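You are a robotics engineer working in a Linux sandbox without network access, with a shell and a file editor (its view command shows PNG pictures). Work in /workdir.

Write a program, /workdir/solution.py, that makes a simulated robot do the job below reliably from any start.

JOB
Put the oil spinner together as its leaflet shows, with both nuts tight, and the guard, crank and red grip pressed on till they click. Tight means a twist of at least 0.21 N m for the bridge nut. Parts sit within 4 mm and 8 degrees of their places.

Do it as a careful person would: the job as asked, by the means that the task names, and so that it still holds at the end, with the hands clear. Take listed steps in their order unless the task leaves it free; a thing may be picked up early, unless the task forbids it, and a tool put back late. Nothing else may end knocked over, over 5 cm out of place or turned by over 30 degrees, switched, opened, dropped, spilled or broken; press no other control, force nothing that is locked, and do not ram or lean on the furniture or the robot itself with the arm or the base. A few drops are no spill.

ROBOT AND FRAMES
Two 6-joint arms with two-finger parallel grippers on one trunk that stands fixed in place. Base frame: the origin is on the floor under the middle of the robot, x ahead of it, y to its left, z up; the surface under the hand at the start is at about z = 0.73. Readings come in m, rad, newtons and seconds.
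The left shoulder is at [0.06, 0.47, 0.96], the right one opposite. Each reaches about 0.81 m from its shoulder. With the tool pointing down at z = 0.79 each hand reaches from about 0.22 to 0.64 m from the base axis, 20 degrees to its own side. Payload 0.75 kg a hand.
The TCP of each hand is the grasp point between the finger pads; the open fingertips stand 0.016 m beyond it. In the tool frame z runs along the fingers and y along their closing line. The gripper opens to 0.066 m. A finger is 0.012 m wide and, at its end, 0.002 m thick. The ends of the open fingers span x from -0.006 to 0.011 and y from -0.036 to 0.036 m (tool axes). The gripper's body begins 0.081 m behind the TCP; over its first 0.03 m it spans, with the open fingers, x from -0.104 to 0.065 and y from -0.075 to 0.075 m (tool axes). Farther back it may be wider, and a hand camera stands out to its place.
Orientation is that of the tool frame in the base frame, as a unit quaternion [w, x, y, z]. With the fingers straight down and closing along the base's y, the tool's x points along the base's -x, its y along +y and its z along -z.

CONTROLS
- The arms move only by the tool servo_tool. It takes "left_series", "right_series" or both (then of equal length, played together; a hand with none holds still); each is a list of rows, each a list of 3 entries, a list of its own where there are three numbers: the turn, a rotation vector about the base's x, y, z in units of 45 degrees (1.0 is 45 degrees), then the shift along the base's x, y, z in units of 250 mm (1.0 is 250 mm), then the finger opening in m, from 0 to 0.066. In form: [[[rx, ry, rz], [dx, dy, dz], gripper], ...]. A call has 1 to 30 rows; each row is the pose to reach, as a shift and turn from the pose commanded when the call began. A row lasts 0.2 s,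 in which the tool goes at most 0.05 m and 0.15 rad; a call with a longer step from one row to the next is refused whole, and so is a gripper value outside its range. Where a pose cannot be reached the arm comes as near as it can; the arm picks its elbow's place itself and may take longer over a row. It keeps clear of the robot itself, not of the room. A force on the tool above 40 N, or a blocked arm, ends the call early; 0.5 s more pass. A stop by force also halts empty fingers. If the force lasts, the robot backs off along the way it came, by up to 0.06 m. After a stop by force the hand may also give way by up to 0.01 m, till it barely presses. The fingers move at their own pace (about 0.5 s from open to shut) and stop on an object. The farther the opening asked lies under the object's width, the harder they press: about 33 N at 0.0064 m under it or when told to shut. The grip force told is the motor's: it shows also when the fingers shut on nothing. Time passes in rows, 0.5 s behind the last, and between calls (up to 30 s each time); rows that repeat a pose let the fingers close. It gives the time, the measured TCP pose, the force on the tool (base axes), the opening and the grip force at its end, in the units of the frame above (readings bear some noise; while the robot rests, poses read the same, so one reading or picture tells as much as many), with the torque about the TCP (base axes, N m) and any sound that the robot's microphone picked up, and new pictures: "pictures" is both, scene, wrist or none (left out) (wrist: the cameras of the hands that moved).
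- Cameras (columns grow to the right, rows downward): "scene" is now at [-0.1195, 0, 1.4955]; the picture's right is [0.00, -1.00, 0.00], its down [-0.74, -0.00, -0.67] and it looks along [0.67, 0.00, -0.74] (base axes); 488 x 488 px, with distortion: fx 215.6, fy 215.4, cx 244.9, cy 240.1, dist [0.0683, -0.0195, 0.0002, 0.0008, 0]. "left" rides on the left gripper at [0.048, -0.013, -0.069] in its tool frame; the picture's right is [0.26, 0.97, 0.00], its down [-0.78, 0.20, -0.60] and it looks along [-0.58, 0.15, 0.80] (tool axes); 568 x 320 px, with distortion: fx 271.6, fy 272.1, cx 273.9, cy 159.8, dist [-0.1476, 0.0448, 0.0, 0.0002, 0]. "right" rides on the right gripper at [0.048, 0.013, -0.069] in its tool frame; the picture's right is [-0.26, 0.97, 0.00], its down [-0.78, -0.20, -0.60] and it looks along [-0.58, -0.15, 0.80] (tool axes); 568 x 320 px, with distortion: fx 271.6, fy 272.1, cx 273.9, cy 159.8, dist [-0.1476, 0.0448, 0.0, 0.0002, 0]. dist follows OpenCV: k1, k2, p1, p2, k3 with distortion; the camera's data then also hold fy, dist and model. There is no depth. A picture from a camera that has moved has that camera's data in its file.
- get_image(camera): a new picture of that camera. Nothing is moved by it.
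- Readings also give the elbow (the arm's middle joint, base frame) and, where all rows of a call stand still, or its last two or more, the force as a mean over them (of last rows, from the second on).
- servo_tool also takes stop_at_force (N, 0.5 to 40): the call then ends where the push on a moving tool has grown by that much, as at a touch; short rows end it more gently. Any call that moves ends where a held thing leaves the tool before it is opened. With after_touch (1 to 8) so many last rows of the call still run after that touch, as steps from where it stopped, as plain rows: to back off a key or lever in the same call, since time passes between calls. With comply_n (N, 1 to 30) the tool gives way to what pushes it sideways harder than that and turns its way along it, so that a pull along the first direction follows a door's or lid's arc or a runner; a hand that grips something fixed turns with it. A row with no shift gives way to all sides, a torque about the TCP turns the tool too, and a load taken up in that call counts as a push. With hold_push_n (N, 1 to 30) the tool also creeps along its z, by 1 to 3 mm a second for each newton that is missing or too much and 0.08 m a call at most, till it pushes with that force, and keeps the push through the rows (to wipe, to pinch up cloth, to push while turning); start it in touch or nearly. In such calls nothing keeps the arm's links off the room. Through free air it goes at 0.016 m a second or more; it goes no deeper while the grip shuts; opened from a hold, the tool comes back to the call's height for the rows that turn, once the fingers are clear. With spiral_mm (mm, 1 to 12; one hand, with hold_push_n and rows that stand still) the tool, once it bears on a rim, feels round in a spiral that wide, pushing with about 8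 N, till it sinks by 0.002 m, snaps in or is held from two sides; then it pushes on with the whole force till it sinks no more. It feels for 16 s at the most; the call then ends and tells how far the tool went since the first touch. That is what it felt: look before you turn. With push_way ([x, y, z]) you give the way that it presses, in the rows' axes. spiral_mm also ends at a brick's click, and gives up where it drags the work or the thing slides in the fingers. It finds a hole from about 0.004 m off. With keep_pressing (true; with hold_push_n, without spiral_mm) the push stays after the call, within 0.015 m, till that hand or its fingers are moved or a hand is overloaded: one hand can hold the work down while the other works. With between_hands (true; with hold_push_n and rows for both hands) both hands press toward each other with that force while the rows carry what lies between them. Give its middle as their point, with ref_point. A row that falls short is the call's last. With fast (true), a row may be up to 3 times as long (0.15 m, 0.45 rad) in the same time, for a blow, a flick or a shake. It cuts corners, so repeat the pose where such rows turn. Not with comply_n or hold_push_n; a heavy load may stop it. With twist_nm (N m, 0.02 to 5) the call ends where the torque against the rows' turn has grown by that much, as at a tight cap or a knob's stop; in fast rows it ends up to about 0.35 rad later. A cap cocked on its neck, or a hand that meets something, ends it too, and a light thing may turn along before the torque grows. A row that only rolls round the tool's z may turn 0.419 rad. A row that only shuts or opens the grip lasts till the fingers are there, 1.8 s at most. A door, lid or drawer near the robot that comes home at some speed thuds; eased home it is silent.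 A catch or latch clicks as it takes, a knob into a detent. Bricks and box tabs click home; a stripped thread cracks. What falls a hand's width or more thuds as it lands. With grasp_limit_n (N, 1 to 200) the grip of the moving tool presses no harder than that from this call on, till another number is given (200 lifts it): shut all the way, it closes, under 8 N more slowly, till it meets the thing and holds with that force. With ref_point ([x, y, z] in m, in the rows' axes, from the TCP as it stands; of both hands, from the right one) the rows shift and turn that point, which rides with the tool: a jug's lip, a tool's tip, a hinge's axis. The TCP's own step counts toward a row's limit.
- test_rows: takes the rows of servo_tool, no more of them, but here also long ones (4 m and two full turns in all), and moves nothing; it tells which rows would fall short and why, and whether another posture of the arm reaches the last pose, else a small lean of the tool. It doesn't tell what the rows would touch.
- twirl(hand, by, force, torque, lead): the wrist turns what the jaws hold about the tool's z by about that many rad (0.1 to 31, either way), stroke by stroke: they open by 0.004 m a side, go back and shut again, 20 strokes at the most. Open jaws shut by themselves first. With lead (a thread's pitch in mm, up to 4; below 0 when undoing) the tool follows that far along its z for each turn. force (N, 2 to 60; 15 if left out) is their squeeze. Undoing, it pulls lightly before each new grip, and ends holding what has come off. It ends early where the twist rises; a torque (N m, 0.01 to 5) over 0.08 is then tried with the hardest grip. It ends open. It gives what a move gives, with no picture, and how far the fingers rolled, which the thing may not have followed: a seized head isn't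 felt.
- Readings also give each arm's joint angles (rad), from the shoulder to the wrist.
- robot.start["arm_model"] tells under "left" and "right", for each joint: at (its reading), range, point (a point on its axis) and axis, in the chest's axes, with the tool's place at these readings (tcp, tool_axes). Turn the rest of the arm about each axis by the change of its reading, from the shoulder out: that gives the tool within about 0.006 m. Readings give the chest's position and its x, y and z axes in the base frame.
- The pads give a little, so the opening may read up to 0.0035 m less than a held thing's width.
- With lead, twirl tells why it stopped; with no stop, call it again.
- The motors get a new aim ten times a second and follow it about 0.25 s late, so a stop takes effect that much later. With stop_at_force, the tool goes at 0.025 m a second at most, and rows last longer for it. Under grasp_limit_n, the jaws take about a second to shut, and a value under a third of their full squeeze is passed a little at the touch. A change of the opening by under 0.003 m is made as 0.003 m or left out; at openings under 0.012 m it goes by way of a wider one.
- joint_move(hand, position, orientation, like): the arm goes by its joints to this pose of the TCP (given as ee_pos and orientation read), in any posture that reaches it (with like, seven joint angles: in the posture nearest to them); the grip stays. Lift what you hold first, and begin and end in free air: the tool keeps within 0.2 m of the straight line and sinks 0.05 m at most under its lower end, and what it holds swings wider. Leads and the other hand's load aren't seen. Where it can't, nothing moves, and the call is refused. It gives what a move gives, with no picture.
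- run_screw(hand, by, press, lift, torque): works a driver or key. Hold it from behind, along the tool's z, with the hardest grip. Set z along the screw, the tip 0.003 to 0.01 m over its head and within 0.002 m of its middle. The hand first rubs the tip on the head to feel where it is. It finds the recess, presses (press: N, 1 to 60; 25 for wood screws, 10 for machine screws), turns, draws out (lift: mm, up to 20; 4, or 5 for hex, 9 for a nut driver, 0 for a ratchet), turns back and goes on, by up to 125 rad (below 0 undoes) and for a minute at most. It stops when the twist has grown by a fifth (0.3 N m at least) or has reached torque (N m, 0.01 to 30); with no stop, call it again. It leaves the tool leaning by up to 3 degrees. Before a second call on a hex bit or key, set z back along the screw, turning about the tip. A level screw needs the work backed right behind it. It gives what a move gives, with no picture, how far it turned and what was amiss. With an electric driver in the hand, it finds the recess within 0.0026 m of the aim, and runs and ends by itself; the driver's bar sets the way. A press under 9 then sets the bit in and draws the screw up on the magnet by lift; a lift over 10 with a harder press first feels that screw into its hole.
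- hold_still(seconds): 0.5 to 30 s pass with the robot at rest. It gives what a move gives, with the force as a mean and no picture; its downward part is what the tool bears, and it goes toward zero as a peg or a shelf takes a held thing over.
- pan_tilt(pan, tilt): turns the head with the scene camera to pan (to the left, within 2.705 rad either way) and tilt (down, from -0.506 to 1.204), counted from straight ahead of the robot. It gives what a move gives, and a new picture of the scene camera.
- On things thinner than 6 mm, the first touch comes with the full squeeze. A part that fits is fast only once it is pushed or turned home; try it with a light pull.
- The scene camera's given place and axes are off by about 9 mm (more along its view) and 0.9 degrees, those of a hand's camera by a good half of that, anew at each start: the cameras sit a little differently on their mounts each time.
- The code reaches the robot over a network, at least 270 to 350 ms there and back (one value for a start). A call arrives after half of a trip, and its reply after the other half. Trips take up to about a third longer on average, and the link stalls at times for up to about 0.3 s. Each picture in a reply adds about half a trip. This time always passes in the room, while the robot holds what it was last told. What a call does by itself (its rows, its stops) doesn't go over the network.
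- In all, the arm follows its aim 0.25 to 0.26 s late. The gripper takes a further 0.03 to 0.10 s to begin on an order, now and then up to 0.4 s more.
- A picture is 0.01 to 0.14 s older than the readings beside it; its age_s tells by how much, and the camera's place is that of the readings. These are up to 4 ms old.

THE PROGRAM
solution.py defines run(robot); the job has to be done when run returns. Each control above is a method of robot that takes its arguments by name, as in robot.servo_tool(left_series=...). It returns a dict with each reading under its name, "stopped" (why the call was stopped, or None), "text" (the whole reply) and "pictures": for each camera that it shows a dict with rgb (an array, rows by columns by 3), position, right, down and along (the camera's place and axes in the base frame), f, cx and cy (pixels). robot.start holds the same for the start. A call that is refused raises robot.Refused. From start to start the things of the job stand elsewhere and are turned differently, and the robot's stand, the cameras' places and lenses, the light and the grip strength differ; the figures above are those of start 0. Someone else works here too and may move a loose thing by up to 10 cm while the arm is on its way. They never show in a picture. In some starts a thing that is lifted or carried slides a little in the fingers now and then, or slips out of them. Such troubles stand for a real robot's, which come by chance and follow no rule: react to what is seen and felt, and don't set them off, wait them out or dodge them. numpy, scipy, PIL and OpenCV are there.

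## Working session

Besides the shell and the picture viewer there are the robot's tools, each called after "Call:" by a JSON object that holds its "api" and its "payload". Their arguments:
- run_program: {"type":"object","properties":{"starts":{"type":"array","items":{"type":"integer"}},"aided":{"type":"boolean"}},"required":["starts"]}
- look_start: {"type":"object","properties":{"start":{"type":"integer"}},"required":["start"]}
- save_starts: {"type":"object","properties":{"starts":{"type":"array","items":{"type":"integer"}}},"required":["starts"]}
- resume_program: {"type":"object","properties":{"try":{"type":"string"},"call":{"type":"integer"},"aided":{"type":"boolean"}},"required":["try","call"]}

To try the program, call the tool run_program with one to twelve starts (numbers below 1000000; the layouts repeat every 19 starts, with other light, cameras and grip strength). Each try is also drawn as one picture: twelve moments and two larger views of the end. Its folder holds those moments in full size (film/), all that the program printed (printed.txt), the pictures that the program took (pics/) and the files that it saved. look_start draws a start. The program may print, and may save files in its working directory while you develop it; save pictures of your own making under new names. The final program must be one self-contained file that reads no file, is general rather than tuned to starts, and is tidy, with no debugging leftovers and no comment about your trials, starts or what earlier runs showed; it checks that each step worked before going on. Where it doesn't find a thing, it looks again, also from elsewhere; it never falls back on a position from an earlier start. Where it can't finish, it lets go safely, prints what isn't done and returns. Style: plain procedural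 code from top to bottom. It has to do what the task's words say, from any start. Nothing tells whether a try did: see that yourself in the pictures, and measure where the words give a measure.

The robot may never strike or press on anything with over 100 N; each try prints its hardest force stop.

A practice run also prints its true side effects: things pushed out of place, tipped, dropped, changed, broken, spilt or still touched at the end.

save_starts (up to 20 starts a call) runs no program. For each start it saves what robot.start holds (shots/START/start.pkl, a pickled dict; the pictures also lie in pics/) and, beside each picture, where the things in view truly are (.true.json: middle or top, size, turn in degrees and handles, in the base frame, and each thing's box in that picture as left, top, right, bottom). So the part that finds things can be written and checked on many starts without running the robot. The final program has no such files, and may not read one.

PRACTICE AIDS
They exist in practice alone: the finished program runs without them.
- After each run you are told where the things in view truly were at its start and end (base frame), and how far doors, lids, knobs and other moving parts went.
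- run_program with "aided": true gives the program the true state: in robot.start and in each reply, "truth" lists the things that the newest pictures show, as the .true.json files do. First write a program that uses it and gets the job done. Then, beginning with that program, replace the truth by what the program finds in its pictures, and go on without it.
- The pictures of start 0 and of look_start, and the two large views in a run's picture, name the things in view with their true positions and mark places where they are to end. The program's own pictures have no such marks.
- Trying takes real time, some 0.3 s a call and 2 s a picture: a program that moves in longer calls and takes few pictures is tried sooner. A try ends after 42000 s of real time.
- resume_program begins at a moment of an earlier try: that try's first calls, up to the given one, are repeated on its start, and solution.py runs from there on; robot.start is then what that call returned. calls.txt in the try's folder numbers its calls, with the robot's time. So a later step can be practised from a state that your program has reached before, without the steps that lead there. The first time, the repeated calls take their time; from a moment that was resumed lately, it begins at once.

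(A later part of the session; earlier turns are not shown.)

View /workdir/tmp/v.png

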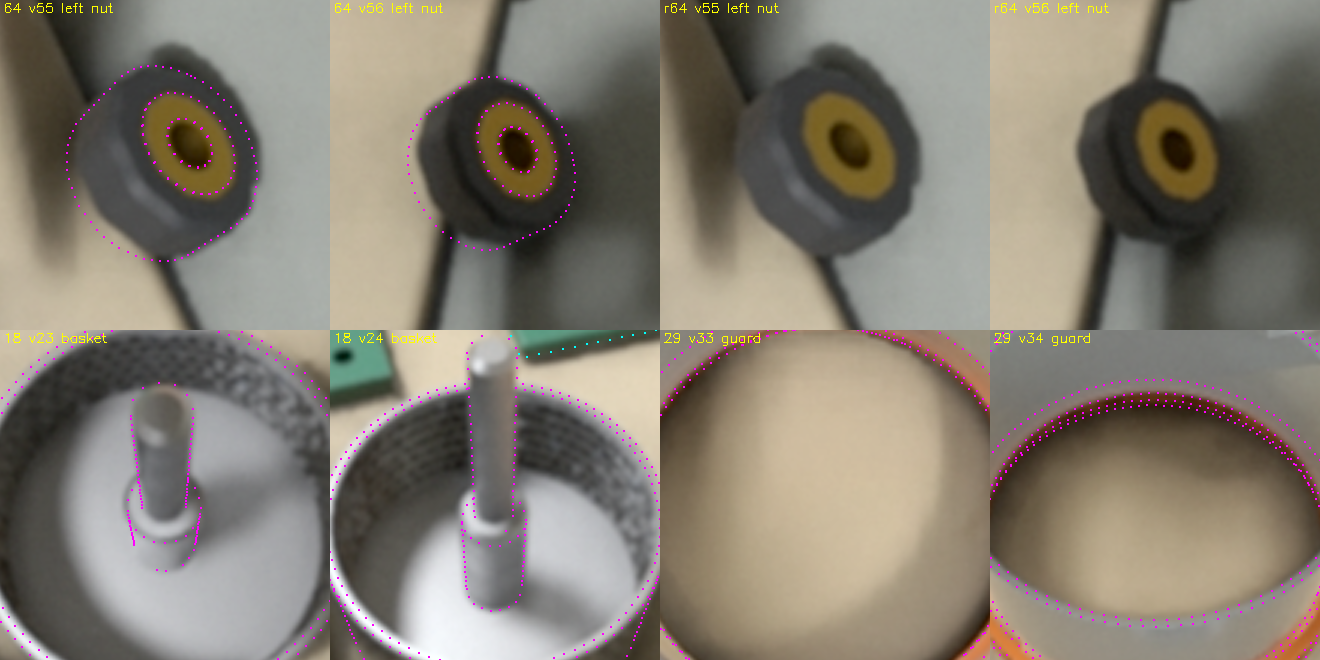

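```bash
cd /workdir && wc -l src/*.py dev/*.py
```

```text
    89 src/a_math.py
   156 src/b_solids.py
    97 src/c_kit.py
   189 src/d_vision.py
   237 src/e_state.py
   290 src/f_plan.py
   155 src/g_motion.py
   198 src/h_find.py
   340 src/i_skills.py
    31 src/j_run.py
    26 dev/an6.py
    24 dev/cal_base.py
    15 dev/cal_hand.py
    42 dev/cal_parts.py
    10 dev/crop.py
    98 dev/dv.py
     6 dev/ed.py
    17 dev/exp1.py
    40 dev/exp2.py
    33 dev/exp3.py
    24 dev/exp4.py
    19 dev/exp5.py
    37 dev/exp6.py
    38 dev/exp7.py
    23 dev/exp8.py
   157 dev/hooks.py
     9 dev/j_a.py
    15 dev/j_b.py
    39 dev/j_c.py
     3 dev/j_find.py
     4 dev/j_full.py
    24 dev/j_noise.py
    11 dev/lag.py
   122 dev/lib0.py
     6 dev/load.py
    18 dev/mont.py
     9 dev/p_band.py
    11 dev/rd.py
    49 dev/rp.py
    34 dev/show.py
    15 dev/t_obs.py
    31 dev/t_plan.py
    13 dev/t_spot.py
    18 dev/truth.py
     8 dev/up.py
  2830 total
```

```bash
cd /workdir && cat src/a_math.py src/b_solids.py src/c_kit.py
```

```text
"""Puts the oil spinner together with two soft arms, guided by the hand cameras.

Every part has a small solid model. The models' outlines are fitted to the pictures,
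which gives the places of the parts, of the base and of the hands themselves.
"""
import cv2
import numpy as np
from scipy.ndimage import maximum_filter
from scipy.spatial import cKDTree
from scipy.spatial.transform import Rotation

MM = 0.001
DEG = np.pi / 180
UP = np.array([0.0, 0.0, 1.0])
HANDS = ('left', 'right')
OTHER = {'left': 'right', 'right': 'left'}


# ---------------------------------------------------------------- frames

def unit(v):
    return v / np.maximum(np.linalg.norm(v, axis=-1, keepdims=True), 1e-12)


def rot(vector):
    return cv2.Rodrigues(np.array(vector, float))[0]


def rotvec(matrix):
    return Rotation.from_matrix(matrix[:3, :3]).as_rotvec()


def frame(place=(0, 0, 0), turn=(0, 0, 0)):
    """A 4 x 4 pose from a place and a rotation (vector or matrix)."""
    pose = np.eye(4)
    pose[:3, :3] = turn if np.ndim(turn) == 2 else rot(turn)
    pose[:3, 3] = place
    return pose


def about_x(angle):
    return frame(turn=(angle, 0, 0))


def about_y(angle):
    return frame(turn=(0, angle, 0))


def about_z(angle):
    return frame(turn=(0, 0, angle))


def inverse(pose):
    return frame(-pose[:3, :3].T @ pose[:3, 3], pose[:3, :3].T)


def carry(pose, points):
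    return np.asarray(points) @ pose[:3, :3].T + pose[:3, 3]


def nudged(pose, shift=(0, 0, 0), turn=(0, 0, 0), pivot=None):
    """The pose turned about a pivot (its own origin if none) and shifted, in the outer frame's axes."""
    pivot = pose[:3, 3] if pivot is None else pivot
    matrix = rot(turn)
    return frame(pivot + matrix @ (pose[:3, 3] - pivot) + shift, matrix @ pose[:3, :3])


def raised(pose, height):
    return frame(pose[:3, 3] + UP * height, pose[:3, :3])


def turn_onto(a, b):
    """The shortest rotation vector that takes direction a to direction b."""
    axis = np.cross(a, b)
    return unit(axis + [1e-12, 0, 0]) * np.arctan2(np.linalg.norm(axis), np.dot(a, b))


def bearing_of(v):
    return np.arctan2(v[1], v[0])


def wrapped(angle):
    return (angle + np.pi) % (2 * np.pi) - np.pi


def expect(condition, complaint):
    if not condition:
        raise RuntimeError(complaint)


# ---------------------------------------------------------------- solid models

COLOURS = ('grey', 'green', 'orange', 'yellow', 'red', 'black', 'white')
FACES = np.array([[0, 3, 2, 1], [4, 5, 6, 7], [0, 1, 5, 4], [1, 2, 6, 5], [2, 3, 7, 6], [3, 0, 4, 7]])
BLOCK_EDGES = [(0, 1, 0, 2), (1, 2, 0, 3), (2, 3, 0, 4), (3, 0, 0, 5), (4, 5, 1, 2), (5, 6, 1, 3),
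               (6, 7, 1, 4), (7, 4, 1, 5), (0, 4, 5, 2), (1, 5, 2, 3), (2, 6, 3, 4), (3, 7, 4, 5)]


def lathe(colour, profile, x=0.0, y=0.0, kind='solid'):
    """A round solid from its (radius, height) corners in mm, counter-clockwise."""
    corners = np.array(profile, float) * MM
    step = np.roll(corners, -1, 0) - corners
    at, (r, high), low = np.array([x, y, 0]) * MM, corners.max(0), corners[:, 1].min()
    return {'colour': colour, 'kind': kind, 'corners': corners, 'at': at, 'bounds': at + [(-r, -r, low), (r, r, high)],
            'normals': unit(np.stack([step[:, 1], -step[:, 0]], 1))}


def tube(colour, inner, outer, low, high, x=0.0, y=0.0, bevel=0.0, kind='solid'):
    top = [(outer, high - bevel), (outer - bevel, high)] if bevel else [(outer, high)]
    return lathe(colour, [(inner, low), (outer, low)] + top + [(inner, high)], x, y, kind)


def block(colour, bottom, low, high, top=None, edges=BLOCK_EDGES):
    """A six-sided solid between two rectangles (x0, x1, y0, y1), in mm."""
    points = np.array([(r[i], r[j], z) for r, z in ((bottom, low), (top or bottom, high))
                       for i, j in ((0, 2), (1, 2), (1, 3), (0, 3))], float) * MM
    quads = points[FACES]
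    normals = unit(np.cross(quads[:, 2] - quads[:, 0], quads[:, 3] - quads[:, 1]))
    return {'colour': colour, 'kind': 'solid', 'points': points, 'normals': normals,
            'offsets': np.sum(normals * quads[:, 0], 1), 'edges': edges, 'bounds': (points.min(0), points.max(0))}


def along(a, b, gap):
    count = max(1, int(np.linalg.norm(b - a) / gap))
    return a + np.outer((np.arange(count) + 0.5) / count, b - a)


def block_outline(solid, eye, gap):
    front = solid['normals'] @ eye > solid['offsets']
    for i, j, f, g in solid['edges']:
        if front[f] != front[g]:
            a, b = solid['points'][i], solid['points'][j]
            yield (along(a, b, gap), unit(b - a), solid['normals'][f if front[f] else g],
                   solid['normals'][f] + solid['normals'][g], 1.0)


def lathe_outline(solid, eye, gap):
    corners, normals, at = solid['corners'], solid['normals'], solid['at']
    eye = eye - at
    for i, (r, z) in enumerate(corners):
        before, after = normals[i - 1], normals[i]
        bend = np.arctan2(before[0] * after[1] - before[1] * after[0], before @ after)
        if solid['kind'] == 'hole' and r > corners[0, 0]:
            continue
        if r > 0 and bend > 0.01:
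            count = max(8, int(2 * np.pi * r / gap))
            angle = np.arange(count) * 2 * np.pi / count
            out = np.stack([np.cos(angle), np.sin(angle), 0 * angle], 1)
            points = out * r + UP * z
            n0, n1 = out * before[0] + UP * before[1], out * after[0] + UP * after[1]
            f0, f1 = np.sum(n0 * (eye - points), 1) > 0, np.sum(n1 * (eye - points), 1) > 0
            weight = np.where(f0 != f1, 1.0, 0.4 * (f0 & (bend > 1.2)))
            keep = weight > 0
            yield ((points + at)[keep], np.cross(UP, out)[keep], (n0 * f0[:, None] + n1 * f1[:, None])[keep],
                   (n0 + n1)[keep], weight[keep])
        r1, z1 = corners[(i + 1) % len(corners)]
        if after[0] > 0.3 and abs(z1 - z) > 0.6 * gap:
            cosine = (after[0] * r + after[1] * (z - eye[2])) / (after[0] * np.hypot(eye[0], eye[1]) + 1e-12)
            for side in (-1, 1) if abs(cosine) < 1 else ():
                angle = bearing_of(eye) + side * np.arccos(cosine)
                out = np.array([np.cos(angle), np.sin(angle), 0])
                a, b, normal = at + out * r + UP * z, at + out * r1 + UP * z1, out * after[0] + UP * after[1]
                yield along(a, b, gap), unit(b - a), normal, normal, 1.0


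def outline(model, eye, gap):
    """Rows of point, tangent, facing normal, outward direction, weight, colour and solid along a model's edges."""
    rows = [np.zeros((0, 15))]
    for number, solid in enumerate(model):
        for points, tangent, facing, outward, weight in (
                block_outline if 'points' in solid else lathe_outline)(solid, eye, gap):
            part = np.empty((len(points), 15))
            part[:, :3], part[:, 3:6], part[:, 6:9], part[:, 9:12] = points, tangent, facing, outward
            part[:, 12], part[:, 13], part[:, 14] = weight, COLOURS.index(solid['colour']), number
            rows.append(part)
    return np.concatenate(rows)


def hidden_by(model, points, eye):
    """Which of the points the model hides from the eye (all in the model's frame)."""
    hidden = np.zeros(len(points), bool)
    ray = eye - points + 1e-9
    for solid in model:
        if solid['kind'] != 'solid':
            continue
        if 'points' in solid:
            speed = ray @ solid['normals'].T
            t = (solid['offsets'] - points @ solid['normals'].T) / speed
            hidden |= np.where(speed < 0, t, 0).max(1).clip(0) < np.where(speed > 0, t, 1).min(1).clip(None, 1)
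            continue
        p = points - solid['at']
        a, b, c = (ray[:, :2] ** 2).sum(1), (ray[:, :2] * p[:, :2]).sum(1), (p[:, :2] ** 2).sum(1)
        for (r0, z0), (r1, z1) in zip(solid['corners'], np.roll(solid['corners'], -1, 0)):
            if z0 == z1:
                t = (z0 - p[:, 2]) / ray[:, 2]
                square = a * t * t + 2 * b * t + c
                hidden |= (t > 0) & (t < 1) & ((square - r0 * r0) * (square - r1 * r1) < 0)
            elif r0 + r1 > 0:
                slope = (r1 - r0) / (z1 - z0)
                u, v = r0 + slope * (p[:, 2] - z0), slope * ray[:, 2]
                qa, qb = a - v * v, b - u * v
                disc = qb * qb - qa * (c - u * u)
                for sign in (-1, 1):
                    t = (sign * np.sqrt(np.abs(disc)) - qb) / qa
                    z = p[:, 2] + t * ray[:, 2]
                    hidden |= (disc > 0) & (t > 0) & (t < 1) & ((z - z0) * (z - z1) < 0)
    return hidden



def surface(model, gap=5 * MM):
    """Points strewn over a model's faces."""
    found = []
    for solid in model:
        if 'points' in solid:
            for a, b, c, d in solid['points'][FACES[1:]]:
                for s in np.linspace(0, 1, int(np.linalg.norm(d - a) / gap) + 2):
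                    found.append(np.linspace(a + (d - a) * s, b + (c - b) * s, int(np.linalg.norm(b - a) / gap) + 2))
        elif solid['kind'] != 'hole':
            for a, b in zip(solid['corners'], np.roll(solid['corners'], -1, 0)):
                for r, z in np.linspace(a, b, int(np.linalg.norm(b - a) / gap) + 1, endpoint=False):
                    angle = np.linspace(0, 2 * np.pi, int(2 * np.pi * r / gap) + 3, endpoint=False)
                    found.append(solid['at'] + np.stack([r * np.cos(angle), r * np.sin(angle), z + 0 * angle], 1))
    return np.concatenate(found)


def within(points, low, high):
    return points[:, ((points > low[:, None]) & (points < high[:, None])).all(0)]


def gaps_to(model, pose, cloud, most=30 * MM):
    """For each solid of a model (a round one taken as the ring round it) the gap to a cloud of 3 x n points."""
    bounds = np.array([solid['bounds'] for solid in model]) + [[-most], [most]]
    cloud = within(pose[:3, :3].T @ (cloud - pose[:3, 3:]), bounds[:, 0].min(0), bounds[:, 1].max(0))
    gaps = np.full(len(model), most)
    for k, solid in enumerate(model if cloud.size else ()):
        points = within(cloud, *bounds[k])
        if 'points' in solid:
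            beyond = solid['normals'] @ points - solid['offsets'][:, None]
        else:
            (r0, z0), (r1, z1) = solid['corners'].min(0), solid['corners'].max(0)
            r = np.hypot(*(points[:2] - solid['at'][:2, None]))
            beyond = np.stack([r - r1, r0 - r, points[2] - z1, z0 - points[2]])
        gaps[k] = np.min(np.sqrt((np.maximum(beyond, 0) ** 2).sum(0)) + np.minimum(beyond.max(0), 0), initial=most)
    return gaps


# ---------------------------------------------------------------- the kit and the hand

BOARD, TABLE = 0.738, 0.730
POST = 88.3
NUT = {'gates': (178,), 'loose': 171.3, 'turns': 0, 'holds': [(0, 0, 11, 29, 0), (0, 0, 13, 29, 0.6), (0, 0, 15, 29, 1.5)],
       'model': [lathe('black', [(4.25, 0), (13.2, 0), (14.6, 1.4), (14.6, 13.4), (13.2, 14.8), (4.25, 14.8)]),
                 tube('yellow', 4.25, 8.75, 14.8, 15)]}

# In the leaflet's order, all in mm. seat: the part's place on the base, from the foot of the spindle.
# gates: heights at which it meets a guide on its way down. turns: in how many ways it looks the same
# when turned about its axis (0: in any). holds: where the pads can take it (back, aside, up),
# its width there and how much worse that is than the best hold.
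KIT = {
    'base': {'seat': (0, 0, 0), 'turns': 1, 'model': [
        block('green', (-123.4, 74.5, -104.5, 104.5), 3.5, 10.4), tube('green', 0, 44.7, 11, 44, bevel=1.4),
        tube('grey', 0, 4.85, 44, 112.7, bevel=2), tube('black', 18, 21.5, 11, 16, -95.5),
        *[tube('grey', 0, 6.9, 11, 151.6, 0, y) for y in (POST, -POST)],
        *[tube('grey', 0, 3.7, 151.6, 178, 0, y, bevel=1.5) for y in (POST, -POST)],
        *[tube('grey', 0, 2.5, 11, 58.5, -73.4, y, bevel=1.2) for y in (10.7, -10.7)]]},
    'cup': {'seat': (-95.5, 0, 12), 'gates': (50, 16), 'turns': 0, 'holds': [(0, 0, 20, 35, 0)], 'model': [
        lathe('yellow', [(0, 0), (15.9, 0), (17.6, 27), (14.5, 27), (14.5, 3), (0, 3)])]},
    'pan': {'seat': (0, 0, 44), 'gates': (113, 59), 'turns': 1,
            'holds': [(0, 0, 14, 21.6, 0), (0, 0, 16, 21.6, 0.8), (0, 66.2, 16, 3, 3), (0, -66.2, 16, 3, 3)], 'model': [
        lathe('grey', [(10.8, 0), (67.7, 0), (67.7, 28), (64.8, 28), (64.8, 3), (10.8, 3)]),
        tube('grey', 5.4, 10.8, 0, 14.3), block('grey', (-93.8, -67, -6.8, 6.8), 0, 9.2)]},
    'bush': {'seat': (0, 0, 58.3), 'gates': (113,), 'turns': 0, 'holds': [(0, 0, 11, 26, 0), (0, 0, 13, 26, 0.6)],
             'model': [tube('white', 5.45, 13, 0.3, 13.9)]},
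    'basket': {'seat': (0, 0, 72.3), 'gates': (113,), 'turns': 0,
               'holds': [(0, 0, 75, 11.8, 0), (0, 0, 90, 11.8, 0.6)], 'model': [
        lathe('grey', [(0, 0), (53.3, 0), (54, 48.6), (51.6, 48.6), (51.6, 3), (0, 3)]),
        tube('grey', 0, 10, 3, 46), tube('grey', 0, 5.9, 46, 118, bevel=1.5)]},
    'guard': {'seat': (0, 0, 65), 'guide': 'pan', 'gates': (121, 72), 'turns': 0,
              'holds': [(0, side, up, 2.1, 0.3 * (up - 57)) for side in (66.4, -66.4) for up in (57, 60)], 'model': [
        lathe('orange', [(69, 0), (72.7, 0), (72.7, 11.6), (65.3, 11.6), (65.3, 7.4), (69, 7.4)]),
        tube('grey', 65.3, 67.4, 11.6, 66, kind='clear')]},
    'lid': {'seat': (0, 0, 124.1), 'guide': 'basket', 'gates': (190,), 'turns': 0, 'holds': [(0, 0, 21, 33.8, 0)], 'model': [
        lathe('orange', [(16.9, 0), (63, 0), (63, 6.5), (67.6, 6.5), (67.6, 9.7), (16.9, 9.7)]),
        tube('orange', 7.4, 16.9, 0, 24)]},
    'bridge': {'seat': (0, 0, 151.6), 'gates': (190, 178), 'turns': 2,
               'holds': [(back, 0, up, 33.8, (back / 40) ** 2 + 0.2 * (up - 11) ** 2)
                         for back in (0, 25, 45, 60) for up in (11, 13, 14.5)], 'model': [
        block('green', (-16.9, 16.9, -103.5, 103.5), 0.3, 11.7),
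        *[tube('green', r, r + 3, 0, 12, 0, y, kind='hole') for r, y in ((10.5, 0), (4.8, POST), (4.8, -POST))]]},
    'right nut': {'seat': (0, -POST, 163.6), **NUT},
    'left nut': {'seat': (0, POST, 163.6), **NUT},
    'bearing': {'seat': (0, 0, 150.8), 'guide': 'basket', 'gates': (190,), 'turns': 0, 'lying': 100,
                'holds': [(0, 0, 17, 30, 0), (0, 0, 13, 30, 1), (0, 0, 10.5, 30, 1.5)], 'model': [
        lathe('yellow', [(6.55, 0), (8.6, 0), (9.7, 1.5), (9.7, 12.8), (15, 12.8), (15, 20.8), (6.55, 20.8)])]},
    'crank': {'seat': (0, 0, 174), 'loose': 181, 'guide': 'basket', 'gates': (190,), 'turns': 1,
              'holds': [(0, 0, 13, 27.6, 0), (0, 0, 21, 27.6, 1.5)], 'model': [
        tube('black', 0, 13.8, 0, 19.5, bevel=1), block('black', (9, 59.3, -9.8, 9.8), 1.5, 11),
        tube('grey', 0, 3.9, 11, 28, 48.7, bevel=1.2)]},
    'grip': {'seat': (48.7, 0, 186), 'loose': 193, 'guide': 'crank', 'gates': (202,), 'turns': 0, 'lying': 85,
             'holds': [(0, 0, 26, 24.2, 0)], 'model': [
        lathe('red', [(0, 0), (9, 0), (10, 1.2), (10.01, 17.3), (12.15, 24.4), (11.95, 30), (8.6, 33), (0, 33)])]},
}
PARTS = list(KIT)[1:]
NUTS = ('right nut', 'left nut')
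FASTENED = ('guard', 'crank', 'grip') + NUTS
SMALL = ('cup', 'bush', 'bearing', 'grip') + NUTS
CLOUDS = {name: surface(KIT[name]['model']) for name in KIT}
MIDDLES = {name: (cloud.min(0) + cloud.max(0)) / 2 for name, cloud in CLOUDS.items()}
GRASPS = {}
SIZES = {name: np.linalg.norm(cloud - MIDDLES[name], axis=1).max() for name, cloud in CLOUDS.items()}

# The hand in its tool frame. A finger's sections: z, x from and to, y from and to (outward from the pad).
PAD = np.array([3.2, 0, 8.5]) * MM
FINGER_EDGE = np.array([10.1, 0, 7.3]) * MM
WIDE = 0.066
FINGER = [(15.3, -1.5, 8.5, 0, 1.8), (-22, -14.5, 16, 3.6, 17.9), (-48, -26, 28, 4, 26), (-79, -26, 26, 4, 26)]
HAND_BODY = [block('black', (-22, 21, -75, 75), -110, -79), block('black', (-39, 22, -26, 26), -165, -88),
             block('black', (20, 65, -23, 23), -91, -68), block('black', (-105, -39, -27, 27), -140, -93),
             block('black', (-36, 36, -36, 36), -230, -150)]
FOREARM_BODY = [block('black', (-32, 32, -32, 32), 0, 300)]
ROBOT_CLOUD = surface([block('black', (90, 174, -600, 600), 790, 834)]
                      + [tube('black', 0, 75, 833, 990, 60, y) for y in (470, -470)], 12 * MM)

# Room that is left to the leaflet's stand behind the base, and to the other kits beside the board.
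SURROUNDINGS = surface([block('white', (118, 120, -260, 260), -8, 265, (208, 210, -260, 260)),
                        block('white', (25, 250, -580, -508), -8, 62), block('white', (70, 250, -800, -580), -8, 175)],
                       12 * MM)


def fingers(opening, pieces=3):
    """The two fingers as blocks, from the tips upward."""
    solids = []
    for low, high in zip(FINGER[1:pieces + 1], FINGER):
        for side in (1, -1):
            bottom, top = [(x0, x1, *sorted(side * (opening / 2 / MM + y) for y in span))
                           for _, x0, x1, *span in (low, high)]
            solids.append(block('black', bottom, low[0], high[0], top, BLOCK_EDGES[4:] if high[0] > 0 else []))
    return solids


HAND_CORNERS = np.concatenate([solid['points'] for solid in fingers(0) + HAND_BODY])
```

```bash
cd /workdir && cat src/h_find.py src/e_state.py
```

```text
# ---------------------------------------------------------------- finding things

def spot(name, views, middle, span, count=4):
    """Scores and poses on the table within a span of a place, best first, in which the pictures seem to show a thing."""
    cell, side = 4 * MM, 15
    offsets = (np.indices((side, side)).reshape(2, -1) - side // 2) * cell
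    yaws = np.arange(0, 360 / max(KIT[name]['turns'], 1), {'base': 15, 'bridge': 7.5, 'crank': 20}.get(name, 360)) * DEG
    xs, ys = np.arange(0.2, 0.86, side * cell), np.arange(-0.69, 0.72, side * cell)
    scores = np.zeros((min(len(views), 4), len(yaws), len(xs), side, len(ys), side), np.float32)
    colour = COLOURS.index(KIT[name]['model'][0]['colour'])
    eyes = [inverse(camera_pose(view)) for view in views]
    for i, j in np.ndindex(len(xs), len(ys)):
        if (np.abs((xs[i], ys[j]) - middle[:2]) > span).any():
            continue
        probes = [carry(eye, np.c_[offsets.T + (xs[i], ys[j]), np.full(side * side, BOARD + 10 * MM)]) for eye in eyes]
        probes = [points[in_sight(view, points)] for view, points in zip(views, probes)]
        for rank, k in enumerate(np.argsort([-np.sum(1 / np.linalg.norm(points, axis=1)) for points in probes])[:4]):
            u, v = project(views[k], probes[k]).astype(int).T
            moves = np.r_[eyes[k][:3, :2] @ offsets, np.zeros((3, side * side))]
            for n, yaw in enumerate(yaws if views[k]['colours'][colour, v, u].sum() > 200 or name == 'guard' else ()):
                pose = eyes[k] @ resting(name, (xs[i], ys[j]), about_z(yaw))
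                edges = visible_edges([(views[k], KIT[name]['model'], 1)], [pose], 5)[0]
                expected = SIZES[name] * views[k]['focal'][0] / np.linalg.norm(pose[:3, 3])
                scores[rank, n, i, :, j] = (suitability(views[k], edges, moves, 3).reshape(side, side)
                                            / max(edges['weight'].sum(), 0.8 * expected))
    scores = maximum_filter(scores.reshape(len(scores), len(yaws), len(xs) * side, -1), (1, 1, 2, 2))
    scores = np.sort(scores, 0)[-2:].mean(0)
    best = scores.max(0)
    grid = np.moveaxis(np.indices(best.shape), 0, -1) * cell + (xs[0], ys[0]) + offsets[:, 0]
    for other in set(things_on('table')) - {name}:
        taken = cKDTree(carry(pose_of(other), CLOUDS[other])[:, :2])
        best[taken.query(grid, distance_upper_bound=9 * MM)[0] < np.inf] = 0
    found = []
    while len(found) < count and best.max() > 0.15:
        i, j = np.unravel_index(best.argmax(), best.shape)
        found.append((best[i, j], resting(name, grid[i, j], about_z(yaws[scores[:, i, j].argmax()]))))
        best[np.linalg.norm(grid - grid[i, j], axis=-1) < 25 * MM] = 0
    return found


def ways_to_lie(name, guess):
    """Poses in which a thing may lie near a guess, the likeliest first, each with its scatter in mm and degrees."""
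    place, yaw = carry(guess, MIDDLES[name]), bearing_of(guess[:3, 0])
    for turn in range(0, 360, 15 if name == 'pan' else 360):
        yield resting(name, place, about_z(yaw)) @ about_z(turn * DEG), (6, 6, 0.4), (0.3, 0.3, 8)
    if name in SMALL + ('crank',):
        yield resting(name, place, about_z(yaw), TABLE), (6, 6, 0.4), (0.3, 0.3, 8)
    if name == 'crank':
        yield resting(name, place, about_z(yaw)), (6, 6, 3), 10
    for tilt, count in ((180, 1), (35, 6), (80, 8), (140, 6)) if name in SMALL else ():
        for heading in np.arange(count) * 2 * np.pi / count:
            yield resting(name, place, about_z(heading) @ about_y(tilt * DEG), TABLE + 3 * MM), (6, 6, 4), 18


def recognise(name, views, guess):
    """Fits a thing in each way that it may lie near the guess, keeps the best and returns its score."""
    best = (-1, guess)
    for pose, shift, turn in ways_to_lie(name, guess):
        believe(name, 'table', pose, shift, turn)
        trial = weigh(views, [name])
        if trial['scores'][name] > best[0] + 0.01 * (name in SMALL):
            best = (trial['scores'][name], varied(name, trial['change']))
        if best[0] > 0.8 and name != 'pan':
            break
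    lay_down(name, best[1])
    return best[0]


def lay_down(name, pose, shift=2):
    """Notes a thing as lying on the table, and as lying flat if it nearly does."""
    axis = UP * np.sign(pose[2, 2])
    if abs(pose[2, 2]) > np.cos(8 * DEG):
        pose = nudged(pose, turn=turn_onto(pose[:3, 2], axis), pivot=carry(pose, MIDDLES[name]))
        foot = carry(pose, CLOUDS[name])[:, 2].min() if axis[2] < 0 else pose[2, 3]
        floor = BOARD if foot > (BOARD + TABLE) / 2 else TABLE
        believe(name, 'table', raised(pose, floor - foot), (shift, shift, 0.3), (0.3, 0.3, shift))
    else:
        believe(name, 'table', pose, shift, 4)


def look_at(hand, target, distance, slope, heading=None):
    travel(hand, plan_viewpoint(hand, np.array(target), distance, slope * DEG, heading), WIDE)
    return hand_view(hand)


def nearer_hand(place):
    return 'left' if place[1] > 0 else 'right'


def fit_mount(hand, views):
    """Finds how the camera sits on the hand from the fingers that it sees."""
    def mount(x):
        return nudged(ARMS[hand]['mount'], x[:3] * 4 * MM, x[3:] * 0.3 * DEG)
    items = [({**view, 'open': view['open'] | True}, fingers(view['arms'][hand]['opening'], 1), 1) for view in views]
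    ARMS[hand]['mount'] = mount(fit(items, lambda x: [inverse(mount(x))] * len(views), 6)[0])
    for view in views:
        mask_fingers(view)


def calibrate(hand):
    """Learns an arm's errors from pictures of the base from several sides; returns these pictures."""
    target = carry(pose_of('base'), (-0.025, 0, 0.05))
    heading, side = bearing_of(target - SHOULDER[hand]), np.sign(SHOULDER[hand][1])
    views = [look_at(hand, target, distance, slope, heading + side * aside * DEG) for distance, slope, aside in
             ((0.4, 50, 10), (0.34, 45, 40), (0.34, 70, 30), (0.34, 60, -35), (0.36, 40, -20), (0.45, 30, 5))]
    fit_mount(hand, views[:4])
    seen = [observe([view], ['base'], 0.5) for view in views]
    seen = [done or observe([view], ['base'], 0.5) for done, view in zip(seen, views)]
    expect(sum(seen) >= 4, f'the {hand} camera does not make out the base')
    return views


def survey(hand, slope):
    """Pictures from above of one hand's half of the table."""
    make_room(hand)
    place, side = pose_of('base')[:3, 3], np.sign(SHOULDER[hand][1])
    return [look_at(hand, place + (x, side * y, 0), 0.33, slope)
            for x, y in ((-0.15, 0.15), (0.03, 0.24), (0.06, 0.43), (-0.12, 0.42))]


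def find(name, views, middle, span):
    """Looks closely at the places where the pictures seem to show a part, till it is made out at one of them."""
    THINGS.pop(name, None)
    tried = []
    for guess in spot(name, views, middle, span):
        place = carry(guess, MIDDLES[name])
        hand = nearer_hand(place)
        make_room(hand)
        heading, distance = bearing_of(place - SHOULDER[hand]), 0.11 + 1.3 * SIZES[name]
        close = [look_at(hand, place, distance, slope, heading + aside * DEG) for slope, aside in ((65, -25), (45, 25))]
        tried.append((recognise(name, close, guess), THINGS.pop(name)['pose'], close))
        if tried[-1][0] > 0.72:
            break
    score, pose, close = max(tried, key=lambda each: each[0], default=(0, None, None))
    if score > 0.55:
        lay_down(name, pose)
        for view in close:
            observe([view], [name], 0.4)
    return score > 0.55


def search(name, near=None, views=()):
    """Finds a part: in the pictures given or near a place, and failing that in new pictures of the whole table."""
    whole = pose_of('base')[:3, 3] - (0.04, 0, 0), (0.27, 0.58)
    if near is not None:
        hand, place = nearer_hand(near), np.r_[near[:2], BOARD]
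        THINGS.pop(name, None)
        make_room(hand)
        heading = bearing_of(place - SHOULDER[hand])
        if find(name, [look_at(hand, place, 0.33, 65, heading + aside * DEG) for aside in (-30, 30)], place, 0.15):
            return
    elif find(name, views, *whole):
        return
    for slope in (75, 50):
        if find(name, [view for hand in HANDS for view in survey(hand, slope)], *whole):
            return
    raise RuntimeError(f'the {name} is not to be seen')


def make_room(hand):
    """Parks the other hand unless it is well on its own side."""
    other = OTHER[hand]
    if tool_pose(other)[1, 3] * np.sign(SHOULDER[other][1]) < 0.3:
        park(other)


def wake_up(robot):
    """Parks the hands, finds the base, learns the arms' errors and finds the parts."""
    ROOM.update({'robot': robot, 'keep out': [], 'floor': BOARD + 0.13, 'clicks': 0, 'fast': set()})
    for hand in HANDS:
        side = np.sign(SHOULDER[hand][1])
        ahead = unit(np.array([-0.578, side * 0.153, 0.8015]))
        right = unit(np.cross(ahead, UP))
        mount = frame((0.0478, -side * 0.0127, -0.0695), np.stack([right, np.cross(ahead, right), ahead], 1))
        ARMS[hand] = {'errors': np.zeros(22), 'mount': mount, 'grip': WIDE, 'width': np.inf, 'seen at': np.zeros(6),
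                      'claims': [], 'at work': None}
        COVARIANCE[SLOTS[hand], SLOTS[hand]] = ARM_SCATTER ** 2
    take_readings(robot.start)
    for hand in HANDS:
        park(hand)
    guesses = spot('base', [scene_view()], np.array([0.5, 0]), (0.25, 0.35))
    expect(guesses, 'the base is not to be seen')
    believe('base', 'table', frame((*guesses[0][:2, 3], BOARD), guesses[0][:3, :3]), (20, 20, 0.1), (0.05, 0.05, 6))
    views = []
    for hand in HANDS:
        make_room(hand)
        views += calibrate(hand)
        ROOM['keep out'] = [SURROUNDINGS + pose_of('base')[:3, 3]]
        views += survey(hand, 65)
    for name in ('lid', 'basket', 'bridge', 'guard', 'pan'):
        search(name, views=views)
    ROOM['floor'] = BOARD
    footprints = np.concatenate([carry(pose_of(name), CLOUDS[name])[:, :2] for name in THINGS])
    ROOM['board'] = cv2.convexHull(footprints.astype(np.float32))
    for name in ('cup', 'bearing', 'bush', 'crank', 'grip') + NUTS:
        search(name, views=views)


# ---------------------------------------------------------------- the arms and what is known of the room

SHOULDER = {'left': np.array([0.06, 0.47, 0.96]), 'right': np.array([0.06, -0.47, 0.96])}
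MIRROR = {'left': np.array([-1, 1, 1, -1, 1, -1.0]), 'right': np.ones(6)}
UPPER_ARM, FOREARM, HAND_LENGTH, BEND = 0.3059, 0.3, 0.1997, 0.196
LOWEST = np.array([-3.054, -1.815, 0.035, -3.054, -1.8326, -3.054])
HIGHEST = np.array([3.054, 1.2217, 3.1067, 3.054, 2.199, 3.054])

# How far an arm's readings may be off: joint offsets, shift of the arm, fixed error of the tool,
# error of the tool that changes with the posture, sag of the shoulder.
ARM_SCATTER = np.r_[np.array([1.2, 0.6, 0.6, 3, 2, 3]) * DEG, [4 * MM] * 3, [0.7 * MM] * 3, [0.3 * DEG] * 3,
                    [0.5 * MM] * 3, [0.15 * DEG] * 3, 0.7 * DEG]

# All errors and places form one estimate with one covariance; SLOTS tells whose rows are which.
SLOTS = {**{hand: np.arange(22) + 22 * k for k, hand in enumerate(HANDS)},
         **{name: np.arange(6) + 44 + 6 * k for k, name in enumerate(KIT)}}
COVARIANCE = np.zeros((44 + 6 * len(KIT),) * 2)
ARMS = {}       # hand -> readings, errors, camera mount and last command
THINGS = {}     # name -> 'on' (table, base or a hand) and 'pose' (in the frame of that)
ROOM = {}       # the robot, the places to keep out of, the sounds heard


def forearm_pose(hand, joints):
    q = joints * MIRROR[hand]
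    return frame(SHOULDER[hand], UP * q[0]) @ about_y(q[1] + BEND) @ frame(UP * UPPER_ARM, (0, q[2] - BEND, 0))


def forward(hand, joints):
    q = joints * MIRROR[hand]
    return (forearm_pose(hand, joints) @ frame(UP * FOREARM, UP * q[3]) @ about_y(q[4])
            @ frame(UP * HAND_LENGTH, UP * q[5]))


def backward(hand, poses):
    """The joints, elbow up and wrist bent forward, for one pose or many; the arm is straight where it is too far."""
    x, y, z = np.moveaxis(poses[..., :3, 3] - poses[..., :3, 2] * HAND_LENGTH - SHOULDER[hand], -1, 0)
    bend = np.arccos(np.clip((x * x + y * y + z * z - UPPER_ARM ** 2 - FOREARM ** 2) / (2 * UPPER_ARM * FOREARM), -1, 1))
    lean = np.arctan2(np.hypot(x, y), z) - np.arctan2(FOREARM * np.sin(bend), UPPER_ARM + FOREARM * np.cos(bend))
    waist = np.arctan2(y, x)
    a, b = waist[..., None], (lean + bend)[..., None]
    ahead = np.cos(a) * poses[..., 0, :3] + np.sin(a) * poses[..., 1, :3]
    aside = np.cos(a) * poses[..., 1, :3] - np.sin(a) * poses[..., 0, :3]
    under = np.cos(b) * ahead - np.sin(b) * poses[..., 2, :3]
    along_arm = np.sin(b) * ahead + np.cos(b) * poses[..., 2, :3]
    return MIRROR[hand] * np.stack([waist, lean - BEND, bend + BEND, np.arctan2(aside[..., 2], under[..., 2]),
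                                    np.arccos(np.clip(along_arm[..., 2], -1, 1)),
                                    np.arctan2(along_arm[..., 1], -along_arm[..., 0])], -1)


def joint_errors(errors, joints):
    stretch = 0.5 * (np.sin(joints[..., 1:2] + BEND) + np.sin(joints[..., 1:2] + joints[..., 2:3])) - 0.5
    return errors[:6] + stretch * (0, errors[21], 0, 0, 0, 0)


def tool_error(errors):
    return frame(errors[9:12] + errors[15:18], errors[12:15] + errors[18:21])


def tool_pose(hand, arm=None, change=0):
    """Where the tool truly is at the arm's readings."""
    arm, errors = arm or ARMS[hand], ARMS[hand]['errors'] + change
    return (frame(errors[6:9]) @ forward(hand, arm['joints'] + joint_errors(errors, arm['joints']))
            @ arm['rest'] @ tool_error(errors))


def joints_for(hand, pose):
    """The readings at which the tool truly has this pose."""
    errors = ARMS[hand]['errors']
    joints = backward(hand, frame(-errors[6:9]) @ pose @ inverse(tool_error(errors)))
    return joints - joint_errors(errors, joints)


def pose_at(hand, joints):
    return tool_pose(hand, {'joints': joints, 'rest': np.eye(4)})


def take_readings(reply):
    ROOM['clicks'] += any(sound in str(reply.get('heard')) for sound in ('snap', 'click'))
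    for hand, arm in ARMS.items():
        if hand + '_joint angles' in reply:
            w, x, y, z = reply[hand + '_orientation']
            read = frame(reply[hand + '_ee_pos'], Rotation.from_quat([x, y, z, w]).as_matrix())
            arm['joints'] = np.delete(np.array(reply[hand + '_joint angles']), 2)
            arm['rest'] = inverse(forward(hand, arm['joints'])) @ read
            arm['opening'] = reply[hand + '_opening']
            arm['force'] = np.array(reply.get(hand + '_mean force', reply[hand + '_ft_force']))
            arm['torque'] = np.array(reply[hand + '_wrist_torque'])
    return reply


def holding(hand):
    return next((name for name, thing in THINGS.items() if thing['on'] == hand), None)


def things_on(support):
    return [name for name, thing in THINGS.items() if thing['on'] == support]


def varied(name, change):
    """A thing's pose on its support, shifted and turned (about the pads, or its middle)."""
    thing = THINGS[name]
    pivot = PAD if thing['on'] in HANDS else carry(thing['pose'], MIDDLES[name])
    return nudged(thing['pose'], change[SLOTS[name][:3]], change[SLOTS[name][3:]], pivot)


def pose_of(name, tools=None, change=np.zeros(len(COVARIANCE))):
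    support = THINGS[name]['on']
    if support in HANDS:
        return (tools[support] if tools else tool_pose(support)) @ varied(name, change)
    return (pose_of('base', tools, change) if support == 'base' else np.eye(4)) @ varied(name, change)


def middle_of(name):
    return carry(pose_of(name), MIDDLES[name])


def doubt(name, shift, turn):
    """Allows for a thing to have moved by so many mm and degrees, along and about its support's axes."""
    COVARIANCE[SLOTS[name], SLOTS[name]] += np.r_[np.ones(3) * shift * MM, np.ones(3) * turn * DEG] ** 2 + 1e-12


def believe(name, support, pose, shift, turn):
    THINGS[name] = {'on': support, 'pose': pose}
    COVARIANCE[SLOTS[name]] = COVARIANCE[:, SLOTS[name]] = 0
    doubt(name, shift, turn)


def hand_view(hand):
    """A new picture of a hand's camera, with the readings that go with it and the hand's own fingers masked."""
    view = new_view(ROOM['robot'].get_image(camera=hand)['pictures'][hand])
    view.update(hand=hand, arms={each: dict(ARMS[each]) for each in HANDS})
    mask_fingers(view)
    return view


def scene_view():
    picture = ROOM['robot'].get_image(camera='scene')['pictures']['scene']
    left, _, right = np.linalg.svd(np.stack([picture['right'], picture['down'], picture['along']], 1))
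    return {**new_view(picture), 'pose': frame(picture['position'], left @ right)}


def forget_postures(view):
    """Lets what was learnt of the tools' passing errors fade by how far the arms have moved since."""
    for hand, arm in ARMS.items():
        joints, rows = view['arms'][hand]['joints'], SLOTS[hand][15:21]
        keep = np.exp(-np.abs(joints - arm['seen at']) @ (2, 2, 2, 1, 1, 0.5) - 0.02)
        COVARIANCE[rows] *= keep
        COVARIANCE[:, rows] *= keep
        COVARIANCE[rows, rows] += (1 - keep ** 2) * ARM_SCATTER[15:21] ** 2
        arm['errors'][15:21] *= keep
        arm['seen at'] = joints


def mask_fingers(view):
    covered = np.zeros(view['open'].shape, np.uint8)
    for solid in fingers(view['arms'][view['hand']]['opening']):
        corners = carry(inverse(ARMS[view['hand']]['mount']), solid['points'])
        slices = np.linspace(corners[:4], corners[4:], 5)
        for pair in np.concatenate([slices[:-1], slices[1:]], 1):
            if pair[:, 2].min() > 0.01:
                cv2.fillConvexPoly(covered, cv2.convexHull(project(view, pair).astype(np.int32)), 1)
    view['open'] = cv2.dilate(covered, np.ones((7, 7), np.uint8)) == 0


def camera_pose(view):
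    if 'hand' not in view:
        return view['pose']
    return tool_pose(view['hand'], view['arms'][view['hand']]) @ ARMS[view['hand']]['mount']


def in_line(eye, name, other):
    """Whether the other thing may hide some of the named one."""
    a, b = middle_of(name) - eye, middle_of(other) - eye
    far, near = np.linalg.norm(a), np.linalg.norm(b)
    return (near - SIZES[other] < far + SIZES[name]
            and np.linalg.norm(a / far - b / near) < 1.2 * (SIZES[name] / far + SIZES[other] / near))


def weigh(views, names):
    """Fits the named things, and with them the arms' errors, to hand pictures; changes nothing yet."""
    entries, rows = [], [SLOTS[name] for name in names]
    for k, view in enumerate(views):
        eye, other = camera_pose(view)[:3, 3], OTHER[view['hand']]
        entries += [(k, name, KIT[name]['model'], float(name in names)) for name in THINGS
                    if any(in_line(eye, wanted, name) for wanted in names)]
        at_work = np.linalg.norm(tool_pose(other, view['arms'][other])[:3, 3] - eye) < 0.3
        entries += [(k, other, fingers(view['arms'][other]['opening']) + HAND_BODY, 0.5)] * int(at_work)
        rows += [SLOTS[view['hand']]] + [SLOTS[other]] * int(at_work or holding(other) in names)
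    rows = np.unique(np.concatenate(rows))
    root = np.linalg.cholesky(COVARIANCE[np.ix_(rows, rows)])
    basis = np.linalg.solve(root, COVARIANCE[rows]).T

    def poses_of(x):
        change = basis @ x
        tools = [{hand: tool_pose(hand, view['arms'][hand], change[SLOTS[hand]]) for hand in HANDS} for view in views]
        eyes = [inverse(both[view['hand']] @ ARMS[view['hand']]['mount']) for both, view in zip(tools, views)]
        return [eyes[k] @ (tools[k][name] if name in HANDS else pose_of(name, tools[k], change))
                for k, name, _, _ in entries]

    x, covariance, marks = fit([(views[k], model, weight) for k, _, model, weight in entries], poses_of, len(rows))
    scores = {}
    for name in names:
        amount, edge, colour = marks[[entry[1] == name for entry in entries]].sum(0)
        scores[name] = edge / (amount + 6) * min(1, 0.3 + colour / (amount + 1e-9))
    return {'change': basis @ x, 'learnt': basis @ (np.eye(len(x)) - covariance) @ basis.T, 'scores': scores,
            'surprise': x @ x}


def adopt(trial):
    for hand in HANDS:
        ARMS[hand]['errors'] = ARMS[hand]['errors'] + trial['change'][SLOTS[hand]]
    for name in THINGS:
        THINGS[name]['pose'] = varied(name, trial['change'])
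    COVARIANCE[:] -= trial['learnt']


def observe(views, names, least=0.45, jump=None):
    """Learns from the pictures if they show the first of the named things about where it is thought to be.

    It may also have made a jump of so many mm and degrees, if that suits the pictures clearly better.
    """
    forget_postures(views[-1])
    name, trial, steady = names[0], weigh(views, names), COVARIANCE.copy()
    if jump and trial['scores'][name] < 0.78:
        doubt(name, *jump)
        jumped = weigh(views, names)
        if jumped['scores'][name] > max(trial['scores'][name], least) + 0.06:
            trial = jumped
        else:
            COVARIANCE[:] = steady
    if trial['scores'][name] >= least:
        adopt(trial)
    for view in views:
        view['maps'].clear()
    return trial['scores'][name] >= least
```

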